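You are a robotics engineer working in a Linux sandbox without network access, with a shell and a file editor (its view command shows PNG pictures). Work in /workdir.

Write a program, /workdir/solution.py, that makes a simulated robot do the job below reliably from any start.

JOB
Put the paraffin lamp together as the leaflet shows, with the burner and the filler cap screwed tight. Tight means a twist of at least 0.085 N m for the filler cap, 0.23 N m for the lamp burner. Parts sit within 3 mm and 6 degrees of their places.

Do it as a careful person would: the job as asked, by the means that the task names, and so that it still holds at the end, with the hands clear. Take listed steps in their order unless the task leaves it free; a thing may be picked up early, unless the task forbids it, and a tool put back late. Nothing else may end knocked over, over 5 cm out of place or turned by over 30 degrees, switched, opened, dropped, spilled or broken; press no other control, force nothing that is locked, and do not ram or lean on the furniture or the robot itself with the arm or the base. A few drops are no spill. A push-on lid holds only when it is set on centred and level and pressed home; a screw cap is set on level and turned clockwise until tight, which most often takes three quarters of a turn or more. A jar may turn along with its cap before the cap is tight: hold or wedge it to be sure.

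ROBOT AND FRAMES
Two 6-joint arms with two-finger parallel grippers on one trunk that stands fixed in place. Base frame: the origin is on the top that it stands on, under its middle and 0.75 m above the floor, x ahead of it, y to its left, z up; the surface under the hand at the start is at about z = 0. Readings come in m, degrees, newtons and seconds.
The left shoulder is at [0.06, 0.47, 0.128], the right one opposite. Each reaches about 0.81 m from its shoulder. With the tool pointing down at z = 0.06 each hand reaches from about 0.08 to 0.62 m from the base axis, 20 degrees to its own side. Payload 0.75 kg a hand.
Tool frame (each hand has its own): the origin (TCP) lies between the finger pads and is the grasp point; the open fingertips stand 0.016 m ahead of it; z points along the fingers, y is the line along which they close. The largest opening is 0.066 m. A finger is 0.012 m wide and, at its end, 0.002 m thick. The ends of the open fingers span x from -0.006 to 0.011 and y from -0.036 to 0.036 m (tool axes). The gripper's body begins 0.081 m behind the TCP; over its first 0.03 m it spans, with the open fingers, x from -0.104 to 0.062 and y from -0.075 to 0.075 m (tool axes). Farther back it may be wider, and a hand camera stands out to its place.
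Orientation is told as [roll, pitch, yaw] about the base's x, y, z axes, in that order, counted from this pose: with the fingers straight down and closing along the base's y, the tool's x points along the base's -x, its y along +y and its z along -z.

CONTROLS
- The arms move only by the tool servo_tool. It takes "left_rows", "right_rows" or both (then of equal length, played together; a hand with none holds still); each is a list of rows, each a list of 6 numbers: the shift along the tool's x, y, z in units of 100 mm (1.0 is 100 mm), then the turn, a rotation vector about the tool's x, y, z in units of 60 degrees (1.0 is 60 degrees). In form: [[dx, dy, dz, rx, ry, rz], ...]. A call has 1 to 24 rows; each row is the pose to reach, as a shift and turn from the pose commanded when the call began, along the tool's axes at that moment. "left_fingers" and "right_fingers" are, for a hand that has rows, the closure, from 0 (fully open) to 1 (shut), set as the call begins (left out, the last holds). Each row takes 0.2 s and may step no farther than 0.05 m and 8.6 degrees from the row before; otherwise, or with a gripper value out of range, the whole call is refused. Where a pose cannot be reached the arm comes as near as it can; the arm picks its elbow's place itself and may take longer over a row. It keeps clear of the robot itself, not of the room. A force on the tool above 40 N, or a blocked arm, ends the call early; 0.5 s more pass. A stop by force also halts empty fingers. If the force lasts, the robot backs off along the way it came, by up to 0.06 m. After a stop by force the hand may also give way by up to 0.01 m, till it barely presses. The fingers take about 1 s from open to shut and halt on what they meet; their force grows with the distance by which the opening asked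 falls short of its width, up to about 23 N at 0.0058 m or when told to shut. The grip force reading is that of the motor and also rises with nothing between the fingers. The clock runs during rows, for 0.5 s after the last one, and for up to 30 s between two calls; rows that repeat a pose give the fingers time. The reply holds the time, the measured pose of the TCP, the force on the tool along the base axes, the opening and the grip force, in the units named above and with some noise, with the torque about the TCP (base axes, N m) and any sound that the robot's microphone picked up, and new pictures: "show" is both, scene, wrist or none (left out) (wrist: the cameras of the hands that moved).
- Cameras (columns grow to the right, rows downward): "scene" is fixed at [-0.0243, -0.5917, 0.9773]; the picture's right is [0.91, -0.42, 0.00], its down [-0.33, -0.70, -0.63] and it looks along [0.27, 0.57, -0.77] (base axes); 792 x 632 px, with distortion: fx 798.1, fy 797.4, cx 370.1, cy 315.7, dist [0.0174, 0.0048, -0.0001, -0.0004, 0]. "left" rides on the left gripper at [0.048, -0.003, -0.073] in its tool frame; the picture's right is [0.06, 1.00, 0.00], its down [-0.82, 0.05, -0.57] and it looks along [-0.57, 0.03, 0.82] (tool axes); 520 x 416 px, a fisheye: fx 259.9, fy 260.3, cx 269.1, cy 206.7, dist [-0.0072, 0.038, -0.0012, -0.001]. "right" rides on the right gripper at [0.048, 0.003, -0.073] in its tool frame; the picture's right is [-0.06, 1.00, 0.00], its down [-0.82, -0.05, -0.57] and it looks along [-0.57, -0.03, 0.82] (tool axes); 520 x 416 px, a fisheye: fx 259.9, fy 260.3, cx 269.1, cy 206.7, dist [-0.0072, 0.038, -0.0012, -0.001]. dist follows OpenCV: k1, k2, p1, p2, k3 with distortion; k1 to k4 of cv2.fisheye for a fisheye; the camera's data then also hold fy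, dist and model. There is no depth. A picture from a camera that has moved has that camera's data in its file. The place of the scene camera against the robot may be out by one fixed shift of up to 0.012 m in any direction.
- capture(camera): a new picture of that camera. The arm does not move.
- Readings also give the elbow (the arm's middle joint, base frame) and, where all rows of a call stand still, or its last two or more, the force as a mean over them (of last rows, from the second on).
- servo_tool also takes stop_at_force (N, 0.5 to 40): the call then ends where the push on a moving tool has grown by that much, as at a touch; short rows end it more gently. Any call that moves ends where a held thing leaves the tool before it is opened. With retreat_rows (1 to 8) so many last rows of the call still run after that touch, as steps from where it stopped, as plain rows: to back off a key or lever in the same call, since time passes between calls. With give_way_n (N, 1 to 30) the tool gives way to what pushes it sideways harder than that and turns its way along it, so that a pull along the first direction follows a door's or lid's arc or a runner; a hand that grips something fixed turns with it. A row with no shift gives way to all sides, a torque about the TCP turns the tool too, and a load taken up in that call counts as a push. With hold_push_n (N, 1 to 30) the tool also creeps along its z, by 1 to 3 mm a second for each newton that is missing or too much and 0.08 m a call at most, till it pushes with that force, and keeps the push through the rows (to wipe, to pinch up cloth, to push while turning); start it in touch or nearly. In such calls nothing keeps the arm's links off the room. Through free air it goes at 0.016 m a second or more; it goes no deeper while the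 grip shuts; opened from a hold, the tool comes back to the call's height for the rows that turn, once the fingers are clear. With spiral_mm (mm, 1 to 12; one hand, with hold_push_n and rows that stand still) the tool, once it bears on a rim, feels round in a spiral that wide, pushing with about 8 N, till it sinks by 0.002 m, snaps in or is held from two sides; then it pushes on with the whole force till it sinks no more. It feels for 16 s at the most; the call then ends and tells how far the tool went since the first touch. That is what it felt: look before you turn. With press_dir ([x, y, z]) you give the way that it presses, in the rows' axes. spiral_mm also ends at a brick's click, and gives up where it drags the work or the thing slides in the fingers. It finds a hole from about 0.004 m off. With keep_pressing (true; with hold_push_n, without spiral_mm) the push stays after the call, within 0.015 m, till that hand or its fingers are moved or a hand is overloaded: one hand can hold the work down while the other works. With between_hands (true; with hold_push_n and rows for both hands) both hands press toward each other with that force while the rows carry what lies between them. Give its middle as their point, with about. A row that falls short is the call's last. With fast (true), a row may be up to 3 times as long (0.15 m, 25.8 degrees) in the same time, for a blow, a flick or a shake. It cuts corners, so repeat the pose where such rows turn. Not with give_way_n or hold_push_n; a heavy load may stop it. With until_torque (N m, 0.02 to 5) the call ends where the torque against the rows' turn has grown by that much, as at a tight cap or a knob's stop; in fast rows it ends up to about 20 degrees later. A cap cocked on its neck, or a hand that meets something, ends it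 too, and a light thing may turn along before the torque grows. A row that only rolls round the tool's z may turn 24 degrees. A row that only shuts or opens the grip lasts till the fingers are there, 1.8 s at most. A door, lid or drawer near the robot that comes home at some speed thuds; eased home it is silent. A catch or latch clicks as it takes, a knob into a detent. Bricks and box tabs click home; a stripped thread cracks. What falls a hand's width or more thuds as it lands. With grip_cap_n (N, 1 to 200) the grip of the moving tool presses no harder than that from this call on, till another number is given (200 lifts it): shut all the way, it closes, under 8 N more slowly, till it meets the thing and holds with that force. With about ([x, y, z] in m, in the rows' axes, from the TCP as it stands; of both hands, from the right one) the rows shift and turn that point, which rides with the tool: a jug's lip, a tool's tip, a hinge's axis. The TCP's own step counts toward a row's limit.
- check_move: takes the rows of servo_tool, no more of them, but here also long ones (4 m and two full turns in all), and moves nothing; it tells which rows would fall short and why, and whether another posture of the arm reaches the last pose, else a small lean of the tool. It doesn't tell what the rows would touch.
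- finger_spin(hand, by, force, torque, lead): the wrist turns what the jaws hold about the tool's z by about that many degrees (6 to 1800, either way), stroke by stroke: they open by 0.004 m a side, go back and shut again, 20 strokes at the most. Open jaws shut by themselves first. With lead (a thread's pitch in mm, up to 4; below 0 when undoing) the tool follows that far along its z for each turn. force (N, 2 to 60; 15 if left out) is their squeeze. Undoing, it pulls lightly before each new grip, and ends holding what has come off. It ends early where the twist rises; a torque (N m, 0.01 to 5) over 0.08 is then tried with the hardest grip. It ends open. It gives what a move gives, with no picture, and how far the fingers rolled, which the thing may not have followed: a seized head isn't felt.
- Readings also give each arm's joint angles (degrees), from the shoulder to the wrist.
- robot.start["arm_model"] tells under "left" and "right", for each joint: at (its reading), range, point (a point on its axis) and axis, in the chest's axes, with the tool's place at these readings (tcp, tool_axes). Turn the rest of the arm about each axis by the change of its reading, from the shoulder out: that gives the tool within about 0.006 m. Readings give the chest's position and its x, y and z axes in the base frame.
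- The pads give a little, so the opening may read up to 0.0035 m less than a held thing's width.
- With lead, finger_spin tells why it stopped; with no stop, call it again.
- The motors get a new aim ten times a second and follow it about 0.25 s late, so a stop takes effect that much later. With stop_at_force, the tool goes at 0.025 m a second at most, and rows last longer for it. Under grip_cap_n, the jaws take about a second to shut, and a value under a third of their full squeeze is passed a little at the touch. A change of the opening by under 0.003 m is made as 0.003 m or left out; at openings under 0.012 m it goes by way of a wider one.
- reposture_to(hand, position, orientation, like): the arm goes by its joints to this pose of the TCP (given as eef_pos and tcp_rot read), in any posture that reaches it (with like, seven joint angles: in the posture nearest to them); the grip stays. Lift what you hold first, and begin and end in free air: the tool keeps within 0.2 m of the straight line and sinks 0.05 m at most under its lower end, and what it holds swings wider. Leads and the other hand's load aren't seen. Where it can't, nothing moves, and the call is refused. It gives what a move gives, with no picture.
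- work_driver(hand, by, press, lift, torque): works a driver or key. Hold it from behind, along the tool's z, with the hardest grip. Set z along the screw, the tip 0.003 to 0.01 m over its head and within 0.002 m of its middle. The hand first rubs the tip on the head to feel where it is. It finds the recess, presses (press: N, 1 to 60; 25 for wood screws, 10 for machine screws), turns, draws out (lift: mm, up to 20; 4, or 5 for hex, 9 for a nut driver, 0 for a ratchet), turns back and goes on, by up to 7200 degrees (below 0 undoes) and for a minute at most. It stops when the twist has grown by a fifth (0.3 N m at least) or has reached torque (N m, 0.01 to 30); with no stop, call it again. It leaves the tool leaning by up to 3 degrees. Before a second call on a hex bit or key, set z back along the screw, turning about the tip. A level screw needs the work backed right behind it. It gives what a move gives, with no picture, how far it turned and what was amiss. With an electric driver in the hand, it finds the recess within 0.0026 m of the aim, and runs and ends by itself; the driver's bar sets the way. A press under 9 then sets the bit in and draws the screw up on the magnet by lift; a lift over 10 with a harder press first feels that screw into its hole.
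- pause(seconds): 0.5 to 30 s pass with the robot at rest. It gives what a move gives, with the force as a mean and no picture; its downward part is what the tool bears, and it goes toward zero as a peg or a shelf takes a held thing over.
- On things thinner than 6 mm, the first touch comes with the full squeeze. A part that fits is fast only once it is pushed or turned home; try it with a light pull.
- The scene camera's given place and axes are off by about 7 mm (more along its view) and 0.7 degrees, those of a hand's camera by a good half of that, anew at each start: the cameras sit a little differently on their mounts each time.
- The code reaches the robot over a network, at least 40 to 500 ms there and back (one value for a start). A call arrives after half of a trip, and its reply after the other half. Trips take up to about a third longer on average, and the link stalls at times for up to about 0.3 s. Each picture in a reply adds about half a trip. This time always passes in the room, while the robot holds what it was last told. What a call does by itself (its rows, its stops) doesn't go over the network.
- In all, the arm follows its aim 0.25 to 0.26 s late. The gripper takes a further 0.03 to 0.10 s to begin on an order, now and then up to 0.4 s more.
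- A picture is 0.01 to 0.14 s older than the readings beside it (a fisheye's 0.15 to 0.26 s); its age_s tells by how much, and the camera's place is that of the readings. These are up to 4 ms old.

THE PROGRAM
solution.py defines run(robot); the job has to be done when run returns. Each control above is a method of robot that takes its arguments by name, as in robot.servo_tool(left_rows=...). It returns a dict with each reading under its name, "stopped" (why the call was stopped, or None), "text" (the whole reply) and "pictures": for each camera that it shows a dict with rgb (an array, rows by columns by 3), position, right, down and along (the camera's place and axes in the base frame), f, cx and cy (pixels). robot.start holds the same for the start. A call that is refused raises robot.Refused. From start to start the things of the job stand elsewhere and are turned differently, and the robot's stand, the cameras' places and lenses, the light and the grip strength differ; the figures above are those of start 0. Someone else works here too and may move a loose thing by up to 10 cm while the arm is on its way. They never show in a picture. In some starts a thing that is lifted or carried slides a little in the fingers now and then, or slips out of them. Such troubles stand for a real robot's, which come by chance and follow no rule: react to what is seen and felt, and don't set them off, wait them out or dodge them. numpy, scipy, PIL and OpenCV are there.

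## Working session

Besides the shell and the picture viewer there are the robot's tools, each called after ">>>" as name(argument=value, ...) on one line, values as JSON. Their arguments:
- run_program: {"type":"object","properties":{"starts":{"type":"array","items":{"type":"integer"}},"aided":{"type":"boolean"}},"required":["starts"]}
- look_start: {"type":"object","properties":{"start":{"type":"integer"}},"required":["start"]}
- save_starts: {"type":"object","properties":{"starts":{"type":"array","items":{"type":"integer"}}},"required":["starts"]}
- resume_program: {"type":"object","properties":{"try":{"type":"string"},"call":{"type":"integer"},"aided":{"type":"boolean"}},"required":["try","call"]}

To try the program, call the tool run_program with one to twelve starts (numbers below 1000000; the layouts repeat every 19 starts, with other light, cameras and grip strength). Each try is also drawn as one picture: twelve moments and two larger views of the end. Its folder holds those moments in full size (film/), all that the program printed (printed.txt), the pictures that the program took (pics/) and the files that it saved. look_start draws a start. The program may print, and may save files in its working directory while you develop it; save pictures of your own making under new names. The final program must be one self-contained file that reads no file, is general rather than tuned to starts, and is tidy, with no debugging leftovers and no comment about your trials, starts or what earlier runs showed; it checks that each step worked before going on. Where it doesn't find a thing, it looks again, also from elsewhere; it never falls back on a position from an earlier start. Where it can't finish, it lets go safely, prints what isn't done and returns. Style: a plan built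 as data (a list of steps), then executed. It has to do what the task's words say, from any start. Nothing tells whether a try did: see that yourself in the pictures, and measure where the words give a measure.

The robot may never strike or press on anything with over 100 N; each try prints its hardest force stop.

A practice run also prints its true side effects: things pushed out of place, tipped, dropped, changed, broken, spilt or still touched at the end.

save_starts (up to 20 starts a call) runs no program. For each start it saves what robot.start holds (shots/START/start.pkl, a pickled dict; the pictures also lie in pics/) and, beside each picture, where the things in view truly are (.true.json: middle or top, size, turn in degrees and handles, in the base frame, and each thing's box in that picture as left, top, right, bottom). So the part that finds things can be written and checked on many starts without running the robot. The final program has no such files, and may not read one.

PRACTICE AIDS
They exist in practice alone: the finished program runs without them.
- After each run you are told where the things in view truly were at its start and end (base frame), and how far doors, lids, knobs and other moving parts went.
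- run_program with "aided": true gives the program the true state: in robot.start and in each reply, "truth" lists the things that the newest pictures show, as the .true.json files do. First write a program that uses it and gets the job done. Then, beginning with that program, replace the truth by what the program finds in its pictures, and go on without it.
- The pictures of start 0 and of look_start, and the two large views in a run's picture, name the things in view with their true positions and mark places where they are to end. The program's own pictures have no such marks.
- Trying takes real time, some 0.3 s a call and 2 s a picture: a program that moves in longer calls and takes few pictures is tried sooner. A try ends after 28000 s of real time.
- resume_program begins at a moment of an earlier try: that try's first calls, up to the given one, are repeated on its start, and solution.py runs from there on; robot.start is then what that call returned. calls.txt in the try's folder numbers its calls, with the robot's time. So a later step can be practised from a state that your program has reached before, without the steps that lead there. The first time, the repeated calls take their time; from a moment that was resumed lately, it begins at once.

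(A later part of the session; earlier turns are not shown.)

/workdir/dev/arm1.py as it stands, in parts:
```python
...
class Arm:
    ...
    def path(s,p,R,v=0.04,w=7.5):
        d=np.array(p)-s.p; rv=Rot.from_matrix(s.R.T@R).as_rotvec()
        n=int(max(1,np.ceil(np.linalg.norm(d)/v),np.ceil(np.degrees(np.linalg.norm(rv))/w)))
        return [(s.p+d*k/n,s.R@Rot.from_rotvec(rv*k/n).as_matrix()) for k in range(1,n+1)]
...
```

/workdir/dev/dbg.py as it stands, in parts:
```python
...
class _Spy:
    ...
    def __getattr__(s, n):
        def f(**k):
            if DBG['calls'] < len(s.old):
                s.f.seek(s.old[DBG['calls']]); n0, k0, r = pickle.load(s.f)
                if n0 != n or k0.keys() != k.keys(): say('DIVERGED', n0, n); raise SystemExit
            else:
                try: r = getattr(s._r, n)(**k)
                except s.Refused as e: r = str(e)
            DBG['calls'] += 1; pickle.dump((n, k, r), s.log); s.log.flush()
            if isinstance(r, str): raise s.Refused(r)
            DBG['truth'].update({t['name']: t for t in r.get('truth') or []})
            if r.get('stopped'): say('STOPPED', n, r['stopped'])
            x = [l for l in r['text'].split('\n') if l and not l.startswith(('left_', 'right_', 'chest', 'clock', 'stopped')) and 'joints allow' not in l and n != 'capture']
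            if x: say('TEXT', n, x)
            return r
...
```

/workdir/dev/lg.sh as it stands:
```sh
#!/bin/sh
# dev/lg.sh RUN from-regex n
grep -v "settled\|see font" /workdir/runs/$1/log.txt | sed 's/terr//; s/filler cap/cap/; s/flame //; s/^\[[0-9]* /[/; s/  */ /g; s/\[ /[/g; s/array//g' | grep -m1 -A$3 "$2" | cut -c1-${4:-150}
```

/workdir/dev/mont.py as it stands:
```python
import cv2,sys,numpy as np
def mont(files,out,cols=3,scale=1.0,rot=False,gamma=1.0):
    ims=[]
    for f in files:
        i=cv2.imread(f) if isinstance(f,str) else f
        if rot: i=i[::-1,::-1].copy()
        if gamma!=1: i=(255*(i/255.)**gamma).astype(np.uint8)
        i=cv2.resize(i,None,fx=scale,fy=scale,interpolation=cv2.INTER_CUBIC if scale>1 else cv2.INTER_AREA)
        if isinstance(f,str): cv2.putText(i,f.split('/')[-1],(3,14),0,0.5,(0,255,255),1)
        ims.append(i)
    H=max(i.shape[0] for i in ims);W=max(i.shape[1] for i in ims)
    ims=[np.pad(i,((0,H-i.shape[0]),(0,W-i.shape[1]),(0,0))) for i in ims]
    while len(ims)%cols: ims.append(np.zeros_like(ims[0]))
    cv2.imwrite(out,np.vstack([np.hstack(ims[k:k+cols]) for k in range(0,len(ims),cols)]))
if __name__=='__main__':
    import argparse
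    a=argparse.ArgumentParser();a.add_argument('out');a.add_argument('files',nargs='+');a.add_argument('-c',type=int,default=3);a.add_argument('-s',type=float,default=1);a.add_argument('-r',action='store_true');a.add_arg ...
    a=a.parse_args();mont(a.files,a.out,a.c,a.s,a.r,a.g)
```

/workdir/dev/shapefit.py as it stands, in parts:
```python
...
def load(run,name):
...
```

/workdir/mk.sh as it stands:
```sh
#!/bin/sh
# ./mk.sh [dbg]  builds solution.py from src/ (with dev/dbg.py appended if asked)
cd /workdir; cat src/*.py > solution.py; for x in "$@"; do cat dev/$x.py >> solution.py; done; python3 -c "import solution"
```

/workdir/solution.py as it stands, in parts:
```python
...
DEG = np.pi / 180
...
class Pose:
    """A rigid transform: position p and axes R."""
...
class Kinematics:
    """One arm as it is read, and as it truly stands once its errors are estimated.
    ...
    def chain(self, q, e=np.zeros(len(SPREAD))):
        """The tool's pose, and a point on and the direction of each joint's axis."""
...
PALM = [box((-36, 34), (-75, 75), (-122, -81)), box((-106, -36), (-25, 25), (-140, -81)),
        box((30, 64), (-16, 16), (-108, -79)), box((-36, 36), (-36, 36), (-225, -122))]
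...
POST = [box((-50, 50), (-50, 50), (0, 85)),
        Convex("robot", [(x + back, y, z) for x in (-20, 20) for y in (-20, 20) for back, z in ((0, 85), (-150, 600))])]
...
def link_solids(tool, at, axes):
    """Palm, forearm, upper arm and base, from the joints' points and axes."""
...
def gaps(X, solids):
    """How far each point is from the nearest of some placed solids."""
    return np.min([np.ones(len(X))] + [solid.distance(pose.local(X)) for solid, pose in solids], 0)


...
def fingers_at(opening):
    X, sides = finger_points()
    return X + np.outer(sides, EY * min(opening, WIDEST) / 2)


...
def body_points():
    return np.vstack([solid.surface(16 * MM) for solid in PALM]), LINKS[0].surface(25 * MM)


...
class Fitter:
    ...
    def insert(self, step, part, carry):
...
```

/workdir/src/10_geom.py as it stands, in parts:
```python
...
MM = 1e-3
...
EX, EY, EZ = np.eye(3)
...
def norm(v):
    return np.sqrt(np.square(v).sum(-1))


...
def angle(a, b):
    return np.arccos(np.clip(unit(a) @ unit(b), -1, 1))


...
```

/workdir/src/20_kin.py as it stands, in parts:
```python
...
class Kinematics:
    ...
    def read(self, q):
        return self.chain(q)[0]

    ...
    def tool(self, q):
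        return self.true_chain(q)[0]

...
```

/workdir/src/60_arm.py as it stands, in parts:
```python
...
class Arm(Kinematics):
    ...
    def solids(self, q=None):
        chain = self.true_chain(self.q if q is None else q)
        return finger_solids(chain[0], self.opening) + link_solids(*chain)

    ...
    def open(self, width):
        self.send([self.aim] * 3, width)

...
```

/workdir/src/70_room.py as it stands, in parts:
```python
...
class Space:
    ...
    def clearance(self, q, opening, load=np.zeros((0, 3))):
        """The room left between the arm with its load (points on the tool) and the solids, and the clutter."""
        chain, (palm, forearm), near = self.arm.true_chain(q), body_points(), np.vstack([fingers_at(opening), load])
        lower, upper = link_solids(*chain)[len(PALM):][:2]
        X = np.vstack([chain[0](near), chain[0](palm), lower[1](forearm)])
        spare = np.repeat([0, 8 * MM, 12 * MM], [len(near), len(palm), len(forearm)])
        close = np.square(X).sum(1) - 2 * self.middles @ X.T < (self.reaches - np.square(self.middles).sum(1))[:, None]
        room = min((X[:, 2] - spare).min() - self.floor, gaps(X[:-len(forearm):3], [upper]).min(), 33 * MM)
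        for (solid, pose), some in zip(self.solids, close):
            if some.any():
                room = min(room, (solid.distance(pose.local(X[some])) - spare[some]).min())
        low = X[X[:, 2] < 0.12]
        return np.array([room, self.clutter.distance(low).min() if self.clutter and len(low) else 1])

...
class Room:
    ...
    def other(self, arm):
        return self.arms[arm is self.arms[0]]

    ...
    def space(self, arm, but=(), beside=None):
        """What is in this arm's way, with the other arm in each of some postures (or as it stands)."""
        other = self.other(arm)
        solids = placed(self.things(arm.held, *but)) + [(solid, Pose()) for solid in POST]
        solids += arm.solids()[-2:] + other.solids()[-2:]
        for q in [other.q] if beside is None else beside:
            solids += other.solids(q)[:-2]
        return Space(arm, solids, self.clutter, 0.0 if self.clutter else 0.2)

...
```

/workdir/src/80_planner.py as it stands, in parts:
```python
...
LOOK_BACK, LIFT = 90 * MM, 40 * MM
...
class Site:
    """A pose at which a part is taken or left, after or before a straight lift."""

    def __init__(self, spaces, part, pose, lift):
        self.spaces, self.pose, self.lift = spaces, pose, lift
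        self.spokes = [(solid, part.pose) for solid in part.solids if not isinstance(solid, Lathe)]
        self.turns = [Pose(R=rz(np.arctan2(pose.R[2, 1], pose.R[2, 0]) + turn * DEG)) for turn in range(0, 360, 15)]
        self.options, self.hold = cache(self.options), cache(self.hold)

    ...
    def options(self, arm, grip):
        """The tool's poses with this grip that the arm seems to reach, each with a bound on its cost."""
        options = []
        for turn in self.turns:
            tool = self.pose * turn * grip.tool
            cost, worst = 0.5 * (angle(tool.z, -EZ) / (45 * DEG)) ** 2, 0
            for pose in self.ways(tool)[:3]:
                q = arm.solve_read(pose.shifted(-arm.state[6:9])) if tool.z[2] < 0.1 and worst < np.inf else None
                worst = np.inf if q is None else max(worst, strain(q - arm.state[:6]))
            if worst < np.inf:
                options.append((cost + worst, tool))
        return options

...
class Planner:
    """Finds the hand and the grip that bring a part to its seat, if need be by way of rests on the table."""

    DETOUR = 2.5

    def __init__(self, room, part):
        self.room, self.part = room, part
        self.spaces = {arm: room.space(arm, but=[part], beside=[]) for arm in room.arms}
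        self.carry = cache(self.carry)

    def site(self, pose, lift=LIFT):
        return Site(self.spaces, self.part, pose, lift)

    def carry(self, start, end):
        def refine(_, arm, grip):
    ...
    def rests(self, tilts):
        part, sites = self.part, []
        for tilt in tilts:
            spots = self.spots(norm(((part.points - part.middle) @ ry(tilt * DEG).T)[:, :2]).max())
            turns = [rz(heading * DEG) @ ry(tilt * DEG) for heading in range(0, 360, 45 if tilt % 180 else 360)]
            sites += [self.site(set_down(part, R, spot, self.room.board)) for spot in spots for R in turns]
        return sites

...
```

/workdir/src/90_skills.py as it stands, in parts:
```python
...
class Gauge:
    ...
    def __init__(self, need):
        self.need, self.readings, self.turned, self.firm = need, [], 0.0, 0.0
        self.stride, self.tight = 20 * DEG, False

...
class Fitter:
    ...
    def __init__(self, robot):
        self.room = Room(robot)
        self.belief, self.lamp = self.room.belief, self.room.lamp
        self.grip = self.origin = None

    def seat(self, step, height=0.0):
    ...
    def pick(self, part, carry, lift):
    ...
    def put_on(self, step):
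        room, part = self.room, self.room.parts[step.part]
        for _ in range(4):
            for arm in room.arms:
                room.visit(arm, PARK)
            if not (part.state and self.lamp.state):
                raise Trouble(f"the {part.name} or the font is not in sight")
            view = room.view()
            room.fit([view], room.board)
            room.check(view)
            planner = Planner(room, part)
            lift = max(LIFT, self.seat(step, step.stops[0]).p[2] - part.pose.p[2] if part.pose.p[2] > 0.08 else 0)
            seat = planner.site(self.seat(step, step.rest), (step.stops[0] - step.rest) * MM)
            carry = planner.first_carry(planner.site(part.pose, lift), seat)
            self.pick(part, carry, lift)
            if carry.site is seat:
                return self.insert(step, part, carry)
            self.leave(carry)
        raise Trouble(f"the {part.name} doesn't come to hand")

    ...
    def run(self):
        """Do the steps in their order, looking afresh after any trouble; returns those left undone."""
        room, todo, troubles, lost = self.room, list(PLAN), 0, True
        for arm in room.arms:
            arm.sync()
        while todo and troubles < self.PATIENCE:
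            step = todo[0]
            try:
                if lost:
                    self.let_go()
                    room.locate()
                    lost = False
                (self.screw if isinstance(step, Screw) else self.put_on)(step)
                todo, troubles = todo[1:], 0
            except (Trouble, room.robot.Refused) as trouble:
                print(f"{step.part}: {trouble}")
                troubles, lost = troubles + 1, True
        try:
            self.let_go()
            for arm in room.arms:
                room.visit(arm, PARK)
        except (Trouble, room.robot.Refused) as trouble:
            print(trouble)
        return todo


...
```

```bash
cd /workdir && cat > dev/t41.py <<'E'
import sys,pickle; sys.path.insert(0,'.')
import numpy as np, solution as S
from solution import *
np.set_printoptions(precision=0,suppress=True,linewidth=180)
R=np.load('tmp/body.npy'); F=[]
palm,fore=body_points(); X0=np.vstack([fingers_at(.066),palm])
for r in R:
    left=r[1]>0
    K=Kinematics(np.array([.06,.47 if left else -.47,.128]),np.array([-1,1,1,-1,1,-1.]) if left else np.ones(6))
    q=r[14:20]; ch=K.chain(q); X=ch[0](X0); L=link_solids(*ch)[len(PALM):]
    F.append([gaps(X,[(s,Pose()) for s in POST]).min(),gaps(X,L[1:2]).min(),gaps(X,L[2:3]).min(),gaps(X,L[3:4]).min(),X[:,2].min(),ch[0](palm)[:,2].min(), gaps(L[0][1](fore),[(s,Pose()) for s in POST]).min()])
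F=np.array(F)*1000; np.save('tmp/bodyF.npy',F); b=R[:,0]>0
for i,n in enumerate('post upper plate base zmin palmz forepost'.split()): print(n,'bad',np.percentile(F[b,i],[0,10,50,90,100]),'good',np.percentile(F[~b,i],[0,.1,1,5]))
rest=b&(F[:,0]>8)&(F[:,1:4].min(1)>8)&(F[:,6]>8)
print(rest.sum()); print(np.c_[R[rest,1:11]*1000,R[rest,14:20]/DEG,F[rest]][:60])
E
python3 dev/t41.py
```

```text
post bad [-42. -23. 193. 360. 509.] good [-27.  -9.  13.  63.]
upper bad [-36. -21.  20. 217. 235.] good [-28. -18.  -0.  31.]
plate bad [-11.   9.  65. 299. 375.] good [-11.   5.  30.  62.]
base bad [-45. -25.  16. 339. 415.] good [-32. -21.   1.  33.]
zmin bad [-60.   1.  57.  97. 150.] good [-57. -35.  -6.  35.]
palmz bad [-60.  27.  99. 170. 224.] good [-57. -35.  14.  67.]
forepost bad [-17.   5. 237. 361. 431.] good [ -9.  18.  67. 126.]
47
[[   0.   26.  103. ...   17.   48.  115.]
 [   0.    0.  349. ...   47.   47.  189.]
 [1000.  168.  370. ...   36.   93.  186.]
 ...
 [   0.    5.  318. ...   49.  143.  237.]
 [   0.  185.  407. ...   33.   33.  164.]
 [   0.  197.  396. ...   35.   35.  386.]]
```

```bash
cd /workdir && cat > dev/t42.py <<'E'
import sys,pickle; sys.path.insert(0,'.')
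import numpy as np, solution as S
from solution import *
np.set_printoptions(precision=0,suppress=True,linewidth=180,threshold=10**6)
R=np.load('tmp/body.npy'); F=np.load('tmp/bodyF.npy'); b=R[:,0]>0
m=np.minimum(F[:,:4].min(1),F[:,6])
for lo,hi in pairwise([-50,-20,-10,0,5,10,15,20,30,40,60,100]):
    s=(m>=lo)&(m<hi); print(lo,hi,s.sum(),b[s].sum())
rest=b&(m>15)
print(np.c_[R[rest,1],R[rest,2:11]*1000,R[rest,14:20]/DEG,F[rest]].round().astype(int))
E
python3 dev/t42.py
```

```text
-50 -20 117 95
-20 -10 141 90
-10 0 180 53
0 5 111 22
5 10 120 18
10 15 132 13
15 20 137 13
20 30 317 12
30 40 345 1
40 60 851 0
60 100 2331 1
[[   0    0  349   80 -140  283  206 -119  274   67  137    2  135  -14   92   -2  179   36   41   16   47   47  189]
 [   1  168  370   56  176  273  231  184  409  191   60  -10  143  -13   74  149  177   18   19   22   36   93  186]
 [   1   60  347  101  156  237  238  130  224  100   68   -7  137   14   95   -2  136   27   59   27   78   78  175]
 [   0  109  587   46  186  705  189  201  695   49  -62    4  138   -3   83  -14  502   44   15   17   28   28  431]
 [   1  168  401   78  268  365  247  298  357  109   27  -11  140    4   83    7  249   37   40   26   63   89  271]
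 [   0   97  330   83  243  308  217  227  276   80   42   -5  140   24   87    2  184   30   39   16   57   57  214]
 [   1    3  580  105   40  703  259   36  717  118  -95  -13  139  -14   92  -13  507   22   67   22   90   99  361]
 [   1  185  390   74  316  374  224  192  315  194   20   -1  134    9   88 -123  239   35   25   32   42   83  280]
 [   1  -33  161   96 -205  217  179 -163  188   47  136   19  116  -53   91  -30   64  140   98  138   31   31  133]
 [   0  176  439   91  316  388  224  317  434   90   18   -2  135   -2   95   24  280   22   45   33   66   66  294]
 [   0  182  481   78  273  464  255  316  476  121    2  -17  143   -4   81    4  345   30   37   36   60  100  373]
 [   1   27  326   43  -83  271  200 -110  305   65  126   -1  141  -17   76  -44  168   26   15   31   20   40  179]
 [   1  113  345   95    7  211  199   49  222   65  102    2  137  -23   96   -2  106   22   55   28   44   44  133]
 [   0  163  358   39  156  207  169  244  315  146   70    9  135  -17   83  111  105   40   16   17    3   30  120]
 [   0  -19  374   60 -124  291  208 -133  290   67  136   -1  139   -4   84   -7  186   42   23   21   46   48  197]
 [   0  -34  580   70   -8  714  217  -12  720   76 -106   -3  139  -18   84  -16  509   34   34   24   57   57  406]
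 [   1   86  252   33  -44  319  170  -46  304   30  124   -4  155  -60   56  -28  154   17   27   36   10   10  225]
 [   1  114  264   36  -69  262  118  -19  268  -14  122   16  144  -52   78  -21  136   39   25   65  -28  -28  167]
 [   0  109  258   25  -43  299  147  -29  282    8  121    4  153  -60   62  -18  150   20   16   47  -11  -11  205]
 [   1    7  365   93  -54  224  220  -19  226   84  115   -1  135    1   96   20  134   21   50   18   61   61  152]
 [   0  195  466   63  298  555  210  327  517   77  -20   -2  139   14   84  -14  377   41   16   45   39   51  383]
 [   0   63  324   87   28  230  260  142  287  199   98  -12  137   -7   84  109  147   27   63   42   56  116  179]
 [   0   18  342   84 -106  263  219  -82  242   81  129   -2  136  -14   91    4  155   39   41   27   59   59  172]
 [   1  258  467    9  211  557  181  217  597   46  -30   -9  156   47   44   37  394   20   16   26   -9   23  369]
 [   0  162  384   95  298  410  238  302  398   97   14   -8  138   17   91   12  270   25   56   17   77   77  317]
 [   0  185  407   83  237  244  187  191  269   55   52    7  134  -17   96  -34  152   19   46   18   33   33  164]
 [   0  197  396   85  315  518  189  298  489   52  -11    3  139   30   91   16  308   21   50   35   35   35  386]]
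```

```bash
cd /workdir && cat >> dev/t42.py <<'E'
print()
G=F[:,[0,1,2,3,6]]
for i,n in enumerate('post upper plate base forepost'.split()):
    own=(G.argmin(1)==i)
    print(n,[(lo,int((own&(m>=lo)&(m<hi)).sum()),int((b&own&(m>=lo)&(m<hi)).sum())) for lo,hi in pairwise([-50,-10,0,5,10,15,20,25,30,40])])
K=Kinematics(np.array([.06,.47,.128]),np.array([-1,1,1,-1,1,-1.])); q=np.array([107.1,-4.8,148.9,-31.5,64.7,-50.6])*DEG
palm,fore=body_points(); X0=np.vstack([fingers_at(.066),palm]); ch=K.chain(q); X=ch[0](X0); L=link_solids(*ch)[len(PALM):]
print([gaps(X,[l]).min()*1000 for l in L[1:]])
E
python3 dev/t42.py | tail -6
```

```text
post [(-50, 96, 86), (-10, 55, 20), (0, 26, 1), (5, 28, 2), (10, 30, 0), (15, 34, 0), (20, 39, 0), (25, 43, 0), (30, 93, 0)]
upper [(-50, 53, 22), (-10, 57, 12), (0, 45, 10), (5, 41, 2), (10, 55, 7), (15, 48, 2), (20, 53, 4), (25, 67, 1), (30, 109, 1)]
plate [(-50, 7, 6), (-10, 9, 5), (0, 10, 6), (5, 15, 7), (10, 14, 4), (15, 13, 6), (20, 18, 1), (25, 26, 1), (30, 45, 0)]
base [(-50, 99, 68), (-10, 57, 15), (0, 30, 5), (5, 35, 7), (10, 33, 2), (15, 42, 5), (20, 30, 2), (25, 41, 3), (30, 98, 0)]
forepost [(-50, 3, 3), (-10, 2, 1), (0, 0, 0), (5, 1, 0), (10, 0, 0), (15, 0, 0), (20, 0, 0), (25, 0, 0), (30, 0, 0)]
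[np.float64(10.861246471173494), np.float64(12.344933830007495), np.float64(35.12734525016914)]
```

```bash
cd /workdir && ls dev | tr '\n' ' '; cat dev/nl.py; for f in dev/t3[0-9].py; do echo "== $f"; head -c 300 $f; done
```

```text
arm1.py base0.py collect.py dbg.py edge.py fitkin.py kin.py lg.sh lib.py mont.py moves.py nl.py plot.py reshape.py rp.py sf.py sf2.py shapefit.py shapes_try.py t1.py t10.py t11.py t12.py t13.py t14.py t2.py t20.py t21.py t22.py t23.py t24.py t25.py t26.py t27.py t28.py t29.py t3.py t30.py t31.py t32.py t33.py t34.py t35.py t36.py t37.py t38.py t4.py t40.py t41.py t42.py t5.py t6.py t7.py t8.py t9.py tags.py vis0.py x1.py x2.py x3.py x_arm.py x_body.py x_cal0.py x_com.py x_fine.py y_survey.py import glob,json,pickle,time,sys
for f in sorted(glob.glob('/workdir/src/*.py')): exec(compile(open(f).read(),f,'exec'))
from mont import mont
def draw(im,uv,col=(255,0,0),sc=1,r=1):
    for a in np.reshape(uv,(-1,2)):
        if np.isfinite(a).all() and abs(a).max()<3000: cv2.circle(im,(int(((a[0]+.5)*sc-.5)*16),int(((a[1]+.5)*sc-.5)*16)),int(r*16),col,-1,cv2.LINE_AA,4)
np.set_printoptions(precision=2,suppress=True,linewidth=200)
def start(s): return pickle.load(open(f'/workdir/shots/{s}/start.pkl','rb'))
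def survey_log(s): return pickle.load(open(glob.glob(f'/workdir/runs/01[78]_start{s}')[0]+'/log.pkl','rb'))
def overlay(v,bodies,sc=1,screens=False,g=.75):
    im=cv2.resize(np.uint8(255*(np.clip(v.rgb[...,::-1]-12,0,255)/255)**g),None,fx=sc,fy=sc,interpolation=cv2.INTER_CUBIC)
    for b in bodies:
        o=Outline(v,b,bodies,3)
        if len(o.X):
            o.locate(Belief());e,w=o.nearest(1.)
            draw(im,o.uv[w>.3],(0,255,0),sc,.55);draw(im,o.uv[w<=.3],(0,0,255),sc,.55)
    if screens:
        for s,p in v.screens:
            X,_=s.edges(p.local(v.camera.pose.p),.004)
            if len(X): draw(im,v.project(p(X)),(255,255,0),sc,.6)
    return im[::-1,::-1].copy() if v.fisheye else im
== dev/t30.py
from t23 import *
name=sys.argv[1];n=int(sys.argv[2]);P=[]
room,board,V,T=calibrate(n);W=board.pose*Pose(T['lamp board']['centre'][:2]+[0]).inv()
E=Evidence(V,board,[]);lf=Body('leaflet',LEAFLET);E.assign({lf:[0]});print(lf.sure);b=Body(name,SH[name]);c=W(T[name]['centre']);print(c,T[name])
G=[p for== dev/t31.py
from nl import *
for p in make_parts().values():
    t=time.time();g=p.grips;print(p.name,len(p.points),round(time.time()-t,1))
    for pin in p.pinches: print('  ',pin*1e3,[round(np.arctan2(x.tool.z[0],-x.tool.z[2])/DEG) for x in g if norm(x.tool(PADS)-[0,*pin[:2]])<1e-6])
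class R: start=start(0)
f== dev/t32.py
from nl import *
p=make_parts()['shade ring']
solids=[(s,Pose()) for s in p.solids if isinstance(s,Lathe)]
aside,height,width=p.pinches[0]
for lean in np.arange(-56.25,60,11.25):
    R = tool_axes(0, lean * DEG)
    tool = Pose([0, aside, height] - R @ PADS, R)
    shut = tool(fingers_at(width + 6 *== dev/t33.py
from rp import *
old=nl.Planner.rest_for
def rf(s,arm,grip):
    sys.stdout=so; print('spots',s.spots()); 
    for site in s.rests([0]): print(site.pose.p,len(site.options(arm,grip)),site.hold(arm,grip)[0])
    room,part=s.room,s.part
    X=grid((0.12, -0.3, 0.03), 0.02, (20, 36, 1)).reshape(-1, 3)
== dev/t34.py
from nl import *
for run in sys.argv[1:]:
    M=pickle.load(open(f'tmp/moves_{run}.pkl','rb'))
    for side in ('left','right'):
        m=[x for x in M if x['side']==side and 'follow' in x['st']]
        print(run,side,len(m))
        for j in range(6):
            rows=[(x['aims'][-1][j]-x['q'][j]== dev/t35.py
from nl import *
D={j:[] for j in range(6)}
for run in sys.argv[1:]:
    M=pickle.load(open(f'tmp/moves_{run}.pkl','rb'))
    for side in ('left','right'):
        m=[x for x in M if x['side']==side]
        for j in range(6):
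            last=None
            for x in m:
                d=(x['q'][j== dev/t36.py
from nl import *
f=open('runs/021_start1/replies.pkl','rb'); S=pickle.load(f); L=[]
try:
    while True:
        n,k,r=pickle.load(f)
        for p in r.get('pictures',{}).values(): p.pop('rgb')
        L.append((n,k,r))
except EOFError: pass
for i in range(881,903):
    n,k,r=L[i]
    if n=='captur== dev/t37.py
from nl import *
O=pickle.load(open('runs/022_start1/fine.pkl','rb'))
for n in (1,3,6,12):
    o=[x for x in O[2:] if x['n']==n]
    e=np.array([x['q']-x['goal'] for x in o])/DEG; w=np.array([x['way'] for x in o]); m=np.array([x['miss'][:3] for x in o])/MM
    print(n,'over',(e*w).mean(0),'bias',e.m== dev/t38.py
from nl import *
M=pickle.load(open(f'tmp/moves_021_start0.pkl','rb'))
print(np.array([(x['q']-x['q0'])/DEG for x in M if x['st'][0]=='open'])[:14])
print('roll');print(np.array([np.r_[(x['q']-x['q0'])[:5],(x['aims'][-1]-x['q'])[5]]/DEG for x in M if 'roll' in x['st']])[:18])
O=pickle.load(open('run
```

```bash
cd /workdir && python3 - <<'E'
p='src/70_room.py'; s=open(p).read()
s=s.replace('''        lower, upper = link_solids(*chain)[len(PALM):][:2]
''','''        lower, *own = link_solids(*chain)[len(PALM):]
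''')
s=s.replace('''gaps(X[:-len(forearm):3], [upper]).min(), 33 * MM)''','''gaps(X[:-len(forearm):2], own).min() - 22 * MM, 33 * MM)''')
s=s.replace('''        solids += arm.solids()[-2:] + other.solids()[-2:]
''','''        solids += other.solids()[-2:]
''')
open(p,'w').write(s)
p='src/80_planner.py'; s=open(p).read()
s=s.replace('''    def __init__(self, spaces, part, pose, lift):
        self.spaces, self.pose, self.lift = spaces, pose, lift
''','''    def __init__(self, planner, pose, lift=LIFT):
        part, self.spaces, self.tried = planner.part, planner.spaces, planner.tried
        self.pose, self.lift = pose, lift
''')
s=s.replace('''            cost, worst = 0.5 * (angle(tool.z, -EZ) / (45 * DEG)) ** 2, 0
''','''            cost, worst = 0.5 * (angle(tool.z, -EZ) / (45 * DEG)) ** 2, 0
            cost += sum(norm(tool.p - old.p) < 20 * MM and np.abs(tool.R - old.R).max() < 0.4 for old in self.tried)
''')
s=s.replace('''    """Finds the hand and the grip that bring a part to its seat, if need be by way of rests on the table."""
''','''    """Finds the hand and the grip that bring a part to its seat, if need be by way of rests on the table.

    It prefers other poses of the tool than those already tried.
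    """
''')
s=s.replace('''    def __init__(self, room, part):
        self.room, self.part = room, part
''','''    def __init__(self, room, part, tried=()):
        self.room, self.part, self.tried = room, part, tried
''')
s=s.replace('''    def site(self, pose, lift=LIFT):
        return Site(self.spaces, self.part, pose, lift)

''','')
s=s.replace("self.site(","Site(self, ")
open(p,'w').write(s)
p='src/90_skills.py'; s=open(p).read()
s=s.replace("planner.site(","Site(planner, ").replace("planner = Planner(room, part)","planner = Planner(room, part, self.tried)")
s=s.replace('''            self.pick(part, carry, lift)
''','''            self.tried += [carry.taking, carry.leaving]
            self.pick(part, carry, lift)
''')
s=s.replace('''        self.grip = self.origin = None
''','''        self.grip, self.origin, self.tried = None, None, []
''')
s=s.replace("todo, troubles = todo[1:], 0","todo, troubles, self.tried = todo[1:], 0, []")
open(p,'w').write(s)
E
./mk.sh dbg
```

```text
(no output)
```

>>> run_program(starts=[3,5,12,17], aided=true)

```text
start 3: the program ran to its end; ended at 645 s after 273 calls; force stops 0; side effects: none; picture: runs/025_start3/film.png
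truly, at the start (base frame, m): round wick middle [0.136, 0.317, 0.015], turned 90.0 degrees; flame spreader middle [0.371, -0.125, 0.03], turned -91.0 degrees; shade ring middle [0.395, -0.26, 0.026], turned -168.0 degrees; lamp chimney middle [0.211, 0.176, 0.079], turned -135.0 degrees; opal lamp shade middle [0.363, 0.318, 0.052], turned 119.0 degrees; filler cap middle [0.403, 0.142, 0.019], turned 42.0 degrees; lamp burner middle [0.49, -0.081, 0.032], turned -170.0 degrees; lamp font middle [0.29, 0.04, 0.095], turned -90.0 degrees; khaki shorts middle [0.341, -0.474, 0.034], its own corners (two of the hem, then the upper outer ends) [[0.351, -0.428, 0.001], [0.222, -0.437, 0.001], [0.223, -0.541, 0.006], [0.371, -0.567, 0.002]], the middle of its top edge [0.265, -0.494, 0.001], 18% lying open; lamp board middle [0.32, 0.04, 0.012], turned -90.0 degrees; paraffin lamp leaflet middle [0.619, 0.287, 0.133], turned -88.0 degrees
truly, at the end (base frame, m): round wick middle [0.136, 0.317, 0.015], turned 90.0 degrees; flame spreader middle [0.371, -0.125, 0.03], turned -91.0 degrees; shade ring middle [0.395, -0.26, 0.026], turned -168.0 degrees; lamp chimney middle [0.211, 0.176, 0.079], turned -135.0 degrees; opal lamp shade middle [0.363, 0.318, 0.052], turned 119.0 degrees; filler cap middle [0.291, -0.012, 0.128], turned 52.0 degrees; lamp burner middle [0.49, -0.081, 0.032], turned -170.0 degrees; khaki shorts middle [0.341, -0.474, 0.034], its own corners (two of the hem, then the upper outer ends) [[0.351, -0.428, 0.001], [0.222, -0.437, 0.001], [0.223, -0.541, 0.006], [0.371, -0.567, 0.002]], the middle of its top edge [0.265, -0.494, 0.001], 18% lying open
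wick: no hand can bring the wick to its place
wick: no hand can bring the wick to its place
wick: no hand can bring the wick to its place
Not done: put on the wick
Not done: put on the burner
Not done: screw tight the burner
Not done: put on the flame spreader
Not done: put on the shade ring
Not done: put on the chimney
Not done: put on the shade

[412 c273 644s] END mem 621 cpu 78

start 5: the program ran to its end; ended at 1296 s after 694 calls; force stops 0; side effects: none; picture: runs/025_start5/film.png
truly, at the start (base frame, m): round wick middle [0.22, 0.358, 0.039], turned 59.0 degrees; flame spreader middle [0.431, -0.139, 0.03], turned -174.0 degrees; shade ring middle [0.389, -0.294, 0.026], turned -177.0 degrees; lamp chimney middle [0.601, 0.009, 0.026], turned -88.0 degrees; opal lamp shade middle [0.38, 0.31, 0.052], turned -90.0 degrees; filler cap middle [0.206, 0.305, 0.019], turned -109.0 degrees; lamp burner middle [0.154, -0.269, 0.033], turned -139.0 degrees; lamp font middle [0.29, 0.04, 0.095], turned -90.0 degrees; lamp board middle [0.32, 0.04, 0.012], turned -90.0 degrees; paraffin lamp leaflet middle [0.622, 0.28, 0.133], turned -90.0 degrees
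truly, at the end (base frame, m): shade ring middle [0.291, 0.04, 0.168], turned -111.0 degrees; lamp chimney middle [0.291, 0.041, 0.221], turned -60.0 degrees; opal lamp shade middle [0.291, 0.039, 0.213], turned -122.0 degrees; filler cap middle [0.29, -0.011, 0.128], turned -111.0 degrees; khaki shorts middle [0.341, -0.473, 0.034], its own corners (two of the hem, then the upper outer ends) [[0.351, -0.428, 0.001], [0.222, -0.437, 0.001], [0.223, -0.541, 0.006], [0.371, -0.567, 0.002]], the middle of its top edge [0.265, -0.494, 0.001], 18% lying open
The lamp is put together.

[850 c694 1296s] END mem 589 cpu 82

start 12: the program ran to its end; ended at 837 s after 442 calls; force stops 2, the hardest at 44 N; side effects: none; picture: runs/025_start12/film.png
truly, at the start (base frame, m): round wick middle [0.127, -0.071, 0.015], turned 89.0 degrees; flame spreader middle [0.323, -0.093, 0.03], turned 156.0 degrees; shade ring middle [0.442, -0.173, 0.026], turned 72.0 degrees; lamp chimney middle [0.141, 0.264, 0.067], turned 131.0 degrees; opal lamp shade middle [0.344, 0.291, 0.052], turned -180.0 degrees; filler cap middle [0.415, 0.104, 0.019], turned 16.0 degrees; lamp burner middle [0.151, -0.24, 0.032], turned 105.0 degrees; lamp font middle [0.29, 0.04, 0.095], turned -90.0 degrees; lamp board middle [0.32, 0.04, 0.012], turned -90.0 degrees; khaki shorts middle [0.341, -0.474, 0.034], its own corners (two of the hem, then the upper outer ends) [[0.351, -0.428, 0.001], [0.222, -0.437, 0.001], [0.223, -0.541, 0.006], [0.371, -0.567, 0.002]], the middle of its top edge [0.265, -0.494, 0.001], 18% lying open; paraffin lamp leaflet middle [0.615, 0.295, 0.133], turned -87.0 degrees
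truly, at the end (base frame, m): round wick middle [0.125, -0.07, 0.015], turned 89.0 degrees; flame spreader middle [0.323, -0.093, 0.03], turned 156.0 degrees; shade ring middle [0.442, -0.173, 0.026], turned 72.0 degrees; lamp chimney middle [0.141, 0.264, 0.067], turned 131.0 degrees; opal lamp shade middle [0.344, 0.291, 0.052], turned -180.0 degrees; filler cap middle [0.288, -0.011, 0.128], turned 41.0 degrees; lamp burner middle [0.151, -0.24, 0.032], turned 105.0 degrees; khaki shorts middle [0.341, -0.474, 0.034], its own corners (two of the hem, then the upper outer ends) [[0.351, -0.428, 0.001], [0.222, -0.437, 0.001], [0.223, -0.541, 0.006], [0.371, -0.567, 0.002]], the middle of its top edge [0.265, -0.494, 0.001], 18% lying open
wick: the right arm stopped: stopped in row 2 (right hand): the force on the tool passed its limit at 42 N (the readings are from after the stop); thewick: the right arm stopped: stopped in row 3 (right hand): the force on the tool passed its limit at 44 N (the readings are from after the stop); thewick: the wick doesn't go in
Not done: put on the wick
Not done: put on the burner
Not done: screw tight the burner
Not done: put on the flame spreader
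Not done: put on the shade ring
Not done: put on the chimney
Not done: put on the shade

[515 c442 837s] END mem 589 cpu 72

start 17: the program ran to its end; ended at 402 s after 104 calls; force stops 0; side effects: none; picture: runs/025_start17/film.png
truly, at the start (base frame, m): round wick middle [0.265, 0.36, 0.039], turned 149.0 degrees; flame spreader middle [0.46, 0.043, 0.03], turned 15.0 degrees; shade ring middle [0.482, -0.168, 0.023], turned -120.0 degrees; lamp chimney middle [0.058, 0.117, 0.026], turned -82.0 degrees; opal lamp shade middle [0.38, 0.36, 0.052], turned -90.0 degrees; filler cap middle [0.141, 0.123, 0.007], turned 167.0 degrees; lamp burner middle [0.322, -0.106, 0.037], turned 175.0 degrees; lamp font middle [0.29, 0.09, 0.095], turned -90.0 degrees; khaki shorts middle [0.341, -0.424, 0.034], its own corners (two of the hem, then the upper outer ends) [[0.351, -0.378, 0.001], [0.222, -0.387, 0.001], [0.223, -0.491, 0.006], [0.371, -0.517, 0.002]], the middle of its top edge [0.265, -0.444, 0.001], 18% lying open; lamp board middle [0.32, 0.09, 0.012], turned -90.0 degrees; paraffin lamp leaflet middle [0.609, 0.389, 0.133], turned -83.0 degrees
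truly, at the end (base frame, m): round wick middle [0.265, 0.36, 0.039], turned 149.0 degrees; flame spreader middle [0.46, 0.043, 0.03], turned 15.0 degrees; shade ring middle [0.482, -0.168, 0.023], turned -120.0 degrees; lamp chimney middle [0.058, 0.117, 0.026], turned -82.0 degrees; opal lamp shade middle [0.38, 0.36, 0.052], turned -90.0 degrees; filler cap middle [0.141, 0.123, 0.007], turned 167.0 degrees; lamp burner middle [0.322, -0.106, 0.037], turned 175.0 degrees; khaki shorts middle [0.341, -0.424, 0.034], its own corners (two of the hem, then the upper outer ends) [[0.351, -0.378, 0.001], [0.222, -0.387, 0.001], [0.223, -0.491, 0.006], [0.371, -0.517, 0.002]], the middle of its top edge [0.265, -0.444, 0.001], 18% lying open; paraffin lamp leaflet middle [0.609, 0.389, 0.133], turned -83.0 degrees
filler cap: no hand can bring the filler cap to its place
filler cap: no hand can bring the filler cap to its place
filler cap: no hand can bring the filler cap to its place
Not done: put on the filler cap
Not done: screw tight the filler cap
Not done: put on the wick
Not done: put on the burner
Not done: screw tight the burner
Not done: put on the flame spreader
Not done: put on the shade ring
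Not done: put on the chimney
Not done: put on the shade

[299 c104 402s] END mem 981 cpu 117
```

```bash
cd /workdir && dev/lg.sh 025_start12 "plan wick" 70 260 | grep -v "^ [a-z]"; ls runs/025_start12/ov | tr '\n' ' '
```

```text
[c238 428s] plan wick
[c238 428s] CARRY wick right grip z 27 beta -68 direct 2.9 to seat q [90.7 14.4 117.7 -34.8 40.3 123.8] [44.6 39.7 68.6 73.5 82.2 72.1]
[c242 443s] see wick #20 sup 0.65 moved [-0.5 -0.4 -0.8] 0.4 [-3.7 1.1 0.6] tilt 91/90 yaw 89.0
[c245 449s] see wick #21 sup 0.60 moved [0.8 -0.3 -1.1] 0.2 [-2.7 0.9 -0.9] tilt 91/90 yaw 89.0
[c252 458s] STOPPED servo_tool stopped in row 2 (right hand): the force on the tool passed its limit at 42 N (the readings are from after the stop); the commanded pose is now the measured one
[c252 458s] TEXT servo_tool ['stops so far: 1, the hardest at 42 N']
[c253 459s] TEXT reposture_to ['stops so far: 1, the hardest at 42 N']
wick: the right arm stopped: stopped in row 2 (right hand): the force on the tool passed its limit at 42 N (the readings are from after the stop); the commanded pose is now the measured one
[c253 460s] LET GO
[c254 460s] TEXT reposture_to ['stops so far: 1, the hardest at 42 N']
[c255 461s] TEXT reposture_to ['stops so far: 1, the hardest at 42 N']
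[c256 462s] TEXT servo_tool ['stops so far: 1, the hardest at 42 N']
[c257 463s] TEXT servo_tool ['stops so far: 1, the hardest at 42 N']
[c258 467s] TEXT servo_tool ['stops so far: 1, the hardest at 42 N']
[c259 472s] TEXT servo_tool ['stops so far: 1, the hardest at 42 N']
[c260 476s] TEXT servo_tool ['stops so far: 1, the hardest at 42 N']
[c263 481s] TEXT servo_tool ['stops so far: 1, the hardest at 42 N']
[c264 486s] TEXT servo_tool ['stops so far: 1, the hardest at 42 N']
[c266 490s] TEXT servo_tool ['stops so far: 1, the hardest at 42 N']
[c268 495s] TEXT servo_tool ['stops so far: 1, the hardest at 42 N']
[c270 499s] TEXT servo_tool ['stops so far: 1, the hardest at 42 N']
[c271 504s] TEXT servo_tool ['stops so far: 1, the hardest at 42 N']
[c273 510s] TEXT servo_tool ['stops so far: 1, the hardest at 42 N']
[c274 514s] TEXT servo_tool ['stops so far: 1, the hardest at 42 N']
[c276 518s] TEXT servo_tool ['stops so far: 1, the hardest at 42 N']
[c278 523s] TEXT servo_tool ['stops so far: 1, the hardest at 42 N']
[c280 527s] TEXT servo_tool ['stops so far: 1, the hardest at 42 N']
[c281 532s] TEXT servo_tool ['stops so far: 1, the hardest at 42 N']
[c281 537s] LOCATED board [325.4 40.4 0. ] [8.9 8.6 8.9 8.9 6.6 6.3 8.9 8.9 8.7 8.9 9. 6.7 8.2 8. 8.7] mem 589
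[c282 537s] plan wick
[c282 537s] CARRY wick right grip z 40 beta 79 direct 3.5 to seat q [86.6 12.5 118.2 -15. 35. -76.1] [43. 40.3 72.2 85.3 84.3 -112.6]
[c283 537s] TEXT servo_tool ['stops so far: 1, the hardest at 42 N']
[c284 550s] TEXT servo_tool ['stops so far: 1, the hardest at 42 N']
[c285 554s] TEXT servo_tool ['stops so far: 1, the hardest at 42 N']
[c286 558s] see wick #23 sup 0.68 moved [-7. -2. -1.3] 0.4 [-11.1 -2. -1.5] tilt 91/90 yaw 89.0
[c287 558s] TEXT servo_tool ['stops so far: 1, the hardest at 42 N']
[c288 563s] see wick #24 sup 0.67 moved [0.2 -0.5 -1.2] 0.1 [-10.9 -2.6 -2.7] tilt 91/90 yaw 89.0
[c289 563s] TEXT servo_tool ['stops so far: 1, the hardest at 42 N']
[c290 566s] TEXT servo_tool ['stops so far: 1, the hardest at 42 N']
[c291 567s] TEXT servo_tool ['stops so far: 1, the hardest at 42 N']
[c292 568s] TEXT servo_tool ['stops so far: 1, the hardest at 42 N']
[c293 569s] TEXT servo_tool ['stops so far: 1, the hardest at 42 N']
[c294 571s] STOPPED servo_tool stopped in row 3 (right hand): the force on the tool passed its limit at 44 N (the readings are from after the stop); the commanded pose is now the measured one
[c294 571s] TEXT servo_tool ['stops so far: 2, the hardest at 44 N']
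[c295 572s] TEXT reposture_to ['stops so far: 2, the hardest at 44 N']
wick: the right arm stopped: stopped in row 3 (right hand): the force on the tool passed its limit at 44 N (the readings are from after the stop); the commanded pose is now the measured one
[c295 572s] LET GO
[c296 572s] TEXT reposture_to ['stops so far: 2, the hardest at 44 N']
[c297 573s] TEXT reposture_to ['stops so far: 2, the hardest at 44 N']
[c298 574s] TEXT servo_tool ['stops so far: 2, the hardest at 44 N']
[c299 575s] TEXT servo_tool ['stops so far: 2, the hardest at 44 N']
[c300 579s] TEXT servo_tool ['stops so far: 2, the hardest at 44 N']
[c301 584s] TEXT servo_tool ['stops so far: 2, the hardest at 44 N']
[c302 588s] TEXT servo_tool ['stops so far: 2, the hardest at 44 N']
[c305 593s] TEXT servo_tool ['stops so far: 2, the hardest at 44 N']
[c306 597s] TEXT servo_tool ['stops so far: 2, the hardest at 44 N']
[c308 601s] TEXT servo_tool ['stops so far: 2, the hardest at 44 N']
[c310 606s] TEXT servo_tool ['stops so far: 2, the hardest at 44 N']
[c312 610s] TEXT servo_tool ['stops so far: 2, the hardest at 44 N']
[c313 616s] TEXT servo_tool ['stops so far: 2, the hardest at 44 N']
[c315 621s] TEXT servo_tool ['stops so far: 2, the hardest at 44 N']
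[c316 626s] TEXT servo_tool ['stops so far: 2, the hardest at 44 N']
[c318 630s] TEXT servo_tool ['stops so far: 2, the hardest at 44 N']
001_survey.jpg 002_filler_cap.jpg 003_filler_cap.jpg 004_filler_cap.jpg 005_filler_cap.jpg 006_filler_cap.jpg 007_filler_cap.jpg 008_filler_cap.jpg 009_filler_cap.jpg 010_filler_cap.jpg 011_filler_cap.jpg 012_filler_cap.jpg 013_filler_cap.jpg 014_filler_cap.jpg 015_filler_cap.jpg 016_filler_cap.jpg 017_filler_cap.jpg 018_filler_cap.jpg 019_filler_cap.jpg 020_wick.jpg 021_wick.jpg 022_survey.jpg 023_wick.jpg 024_wick.jpg 025_survey.jpg 026_wick.jpg 027_wick.jpg 028_wick.jpg 029_wick.jpg 030_wick.jpg 031_wick.jpg 032_wick.jpg 033_wick.jpg 034_wick.jpg 035_wick.jpg 036_wick.jpg 037_wick.jpg 038_wick.jpg 039_wick.jpg 040_wick.jpg 041_wick.jpg 042_wick.jpg 043_wick.jpg 044_wick.jpg 045_wick.jpg 046_wick.jpg 047_wick.jpg 
```

```bash
cd /workdir && sed -i "s/'clock', 'stopped'))/'clock', 'stopped', 'stops so far'))/" dev/dbg.py && sed -i 's/"settled\\|see font"/"settled\\|see font\\|stops so far"/' dev/lg.sh && cat > dev/calls.py <<'E'
"""python3 dev/calls.py RUN from to [side]: readings of some calls"""
import sys,pickle,numpy as np
np.set_printoptions(precision=1,suppress=True,linewidth=200)
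f=open('/workdir/runs/%s/replies.pkl'%sys.argv[1],'rb'); pickle.load(f)
for i in range(1,int(sys.argv[3])+1):
    n,k,r=pickle.load(f)
    if i>=int(sys.argv[2]) and n!='capture':
        s=sys.argv[4] if len(sys.argv)>4 else k.get('hand') or ('left' if 'left_rows' in k else 'right')
        if isinstance(r,str): print(i,n,r); continue
        print(i,n[:5],s[0],len(k.get(s+'_rows',[])),k.get(s+'_fingers') is not None and round(k[s+'_fingers'],2) or '','p',np.array(r[s+'_eef_pos'])*1e3,'F',np.array(r[s+'_ft_force']),'M',r[s+'_moment'],'op %.1f'%(r[s+'_opening']*1e3),r[s+'_gripper_force'])
E
python3 dev/calls.py 025_start12 243 253; python3 dev/calls.py 025_start12 287 295; dev/lg.sh 025_start12 "c318" 60 170 | grep -v "^ [a-z]"; cd runs/025_start12/ov; python3 /workdir/dev/mont.py /workdir/tmp/a.png 020_wick.jpg 021_wick.jpg 023_wick.jpg 024_wick.jpg -c 2 -s 0.9
```

```text
243 servo r 13  p [104.2 -86.3  70.3] F [-0.9  1.2  3.6] M [-0.19, -0.01, -0.12] op 42.1 0.0
244 servo r 13  p [117.8 -79.6  43.6] F [-0.6  0.6  3.7] M [-0.21, -0.05, -0.12] op 42.1 0.0
246 servo r 11  p [129.6 -74.8  23.1] F [ -2.9 -12.2  10.5] M [-0.42, 0.11, -0.13] op 42.8 2.5
247 servo r 3  p [129.7 -74.5  23.1] F [ -5.6 -16.1  14.9] M [-0.59, 0.12, -0.16] op 43.0 3.6
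248 servo r 3  p [130.  -74.1  23.2] F [ -5.9 -16.7  17. ] M [-0.68, 0.18, -0.18] op 43.2 3.4
249 servo r 2  p [130.1 -73.5  23.2] F [ -6.3 -21.9  20.7] M [-0.68, 0.29, -0.06] op 43.7 5.1
250 servo r 2  p [130.3 -73.2  23.2] F [ -8.  -23.2  24.7] M [-0.92, 0.12, 0.02] op 43.7 5.8
251 servo r 2  p [130.3 -73.1  23.1] F [ -9.  -20.1  31.8] M [-1.01, 0.38, -0.17] op 44.2 5.9
252 servo r 2  p [130.6 -73.3  23.5] F [0.5 1.6 0.6] M [0.01, 0.04, -0.05] op 42.1 0.1
253 repos r 0  p [130.7 -73.1  23.6] F [0.2 0.  6.4] M [-0.12, 0.06, -0.02] op 44.6 0.1
287 servo r 21  p [ 98.4 -75.   43.6] F [0.2 0.7 3.5] M [-0.24, 0.06, -0.07] op 41.6 0.1
289 servo r 9  p [100.8 -71.5  23.1] F [-3.9 -5.1 17.8] M [-0.75, 0.1, -0.16] op 42.1 1.8
290 servo r 3  p [100.9 -71.4  23.2] F [-5.3 -8.4 28.5] M [-1.12, 0.14, -0.17] op 42.6 3.0
291 servo r 3  p [101.1 -71.8  23.1] F [ -6.2 -10.8  18.4] M [-0.3, 0.21, -0.03] op 41.9 0.7
292 servo r 3  p [101.1 -71.6  23.1] F [-10.5 -16.3  22.1] M [-0.43, 0.19, -0.09] op 42.1 1.7
293 servo r 3  p [101.1 -71.3  23. ] F [-13.1 -17.4  32.4] M [-1.1, 0.24, -0.27] op 42.8 2.9
294 servo r 3  p [101.  -71.6  23.3] F [-0.7  2.2  7.2] M [-0.44, 0.07, -0.08] op 42.1 0.9
295 repos r 0  p [101.  -71.8  23.2] F [-0.1 -1.8  7.8] M [-0.09, 0.02, 0.01] op 41.6 0.0
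```

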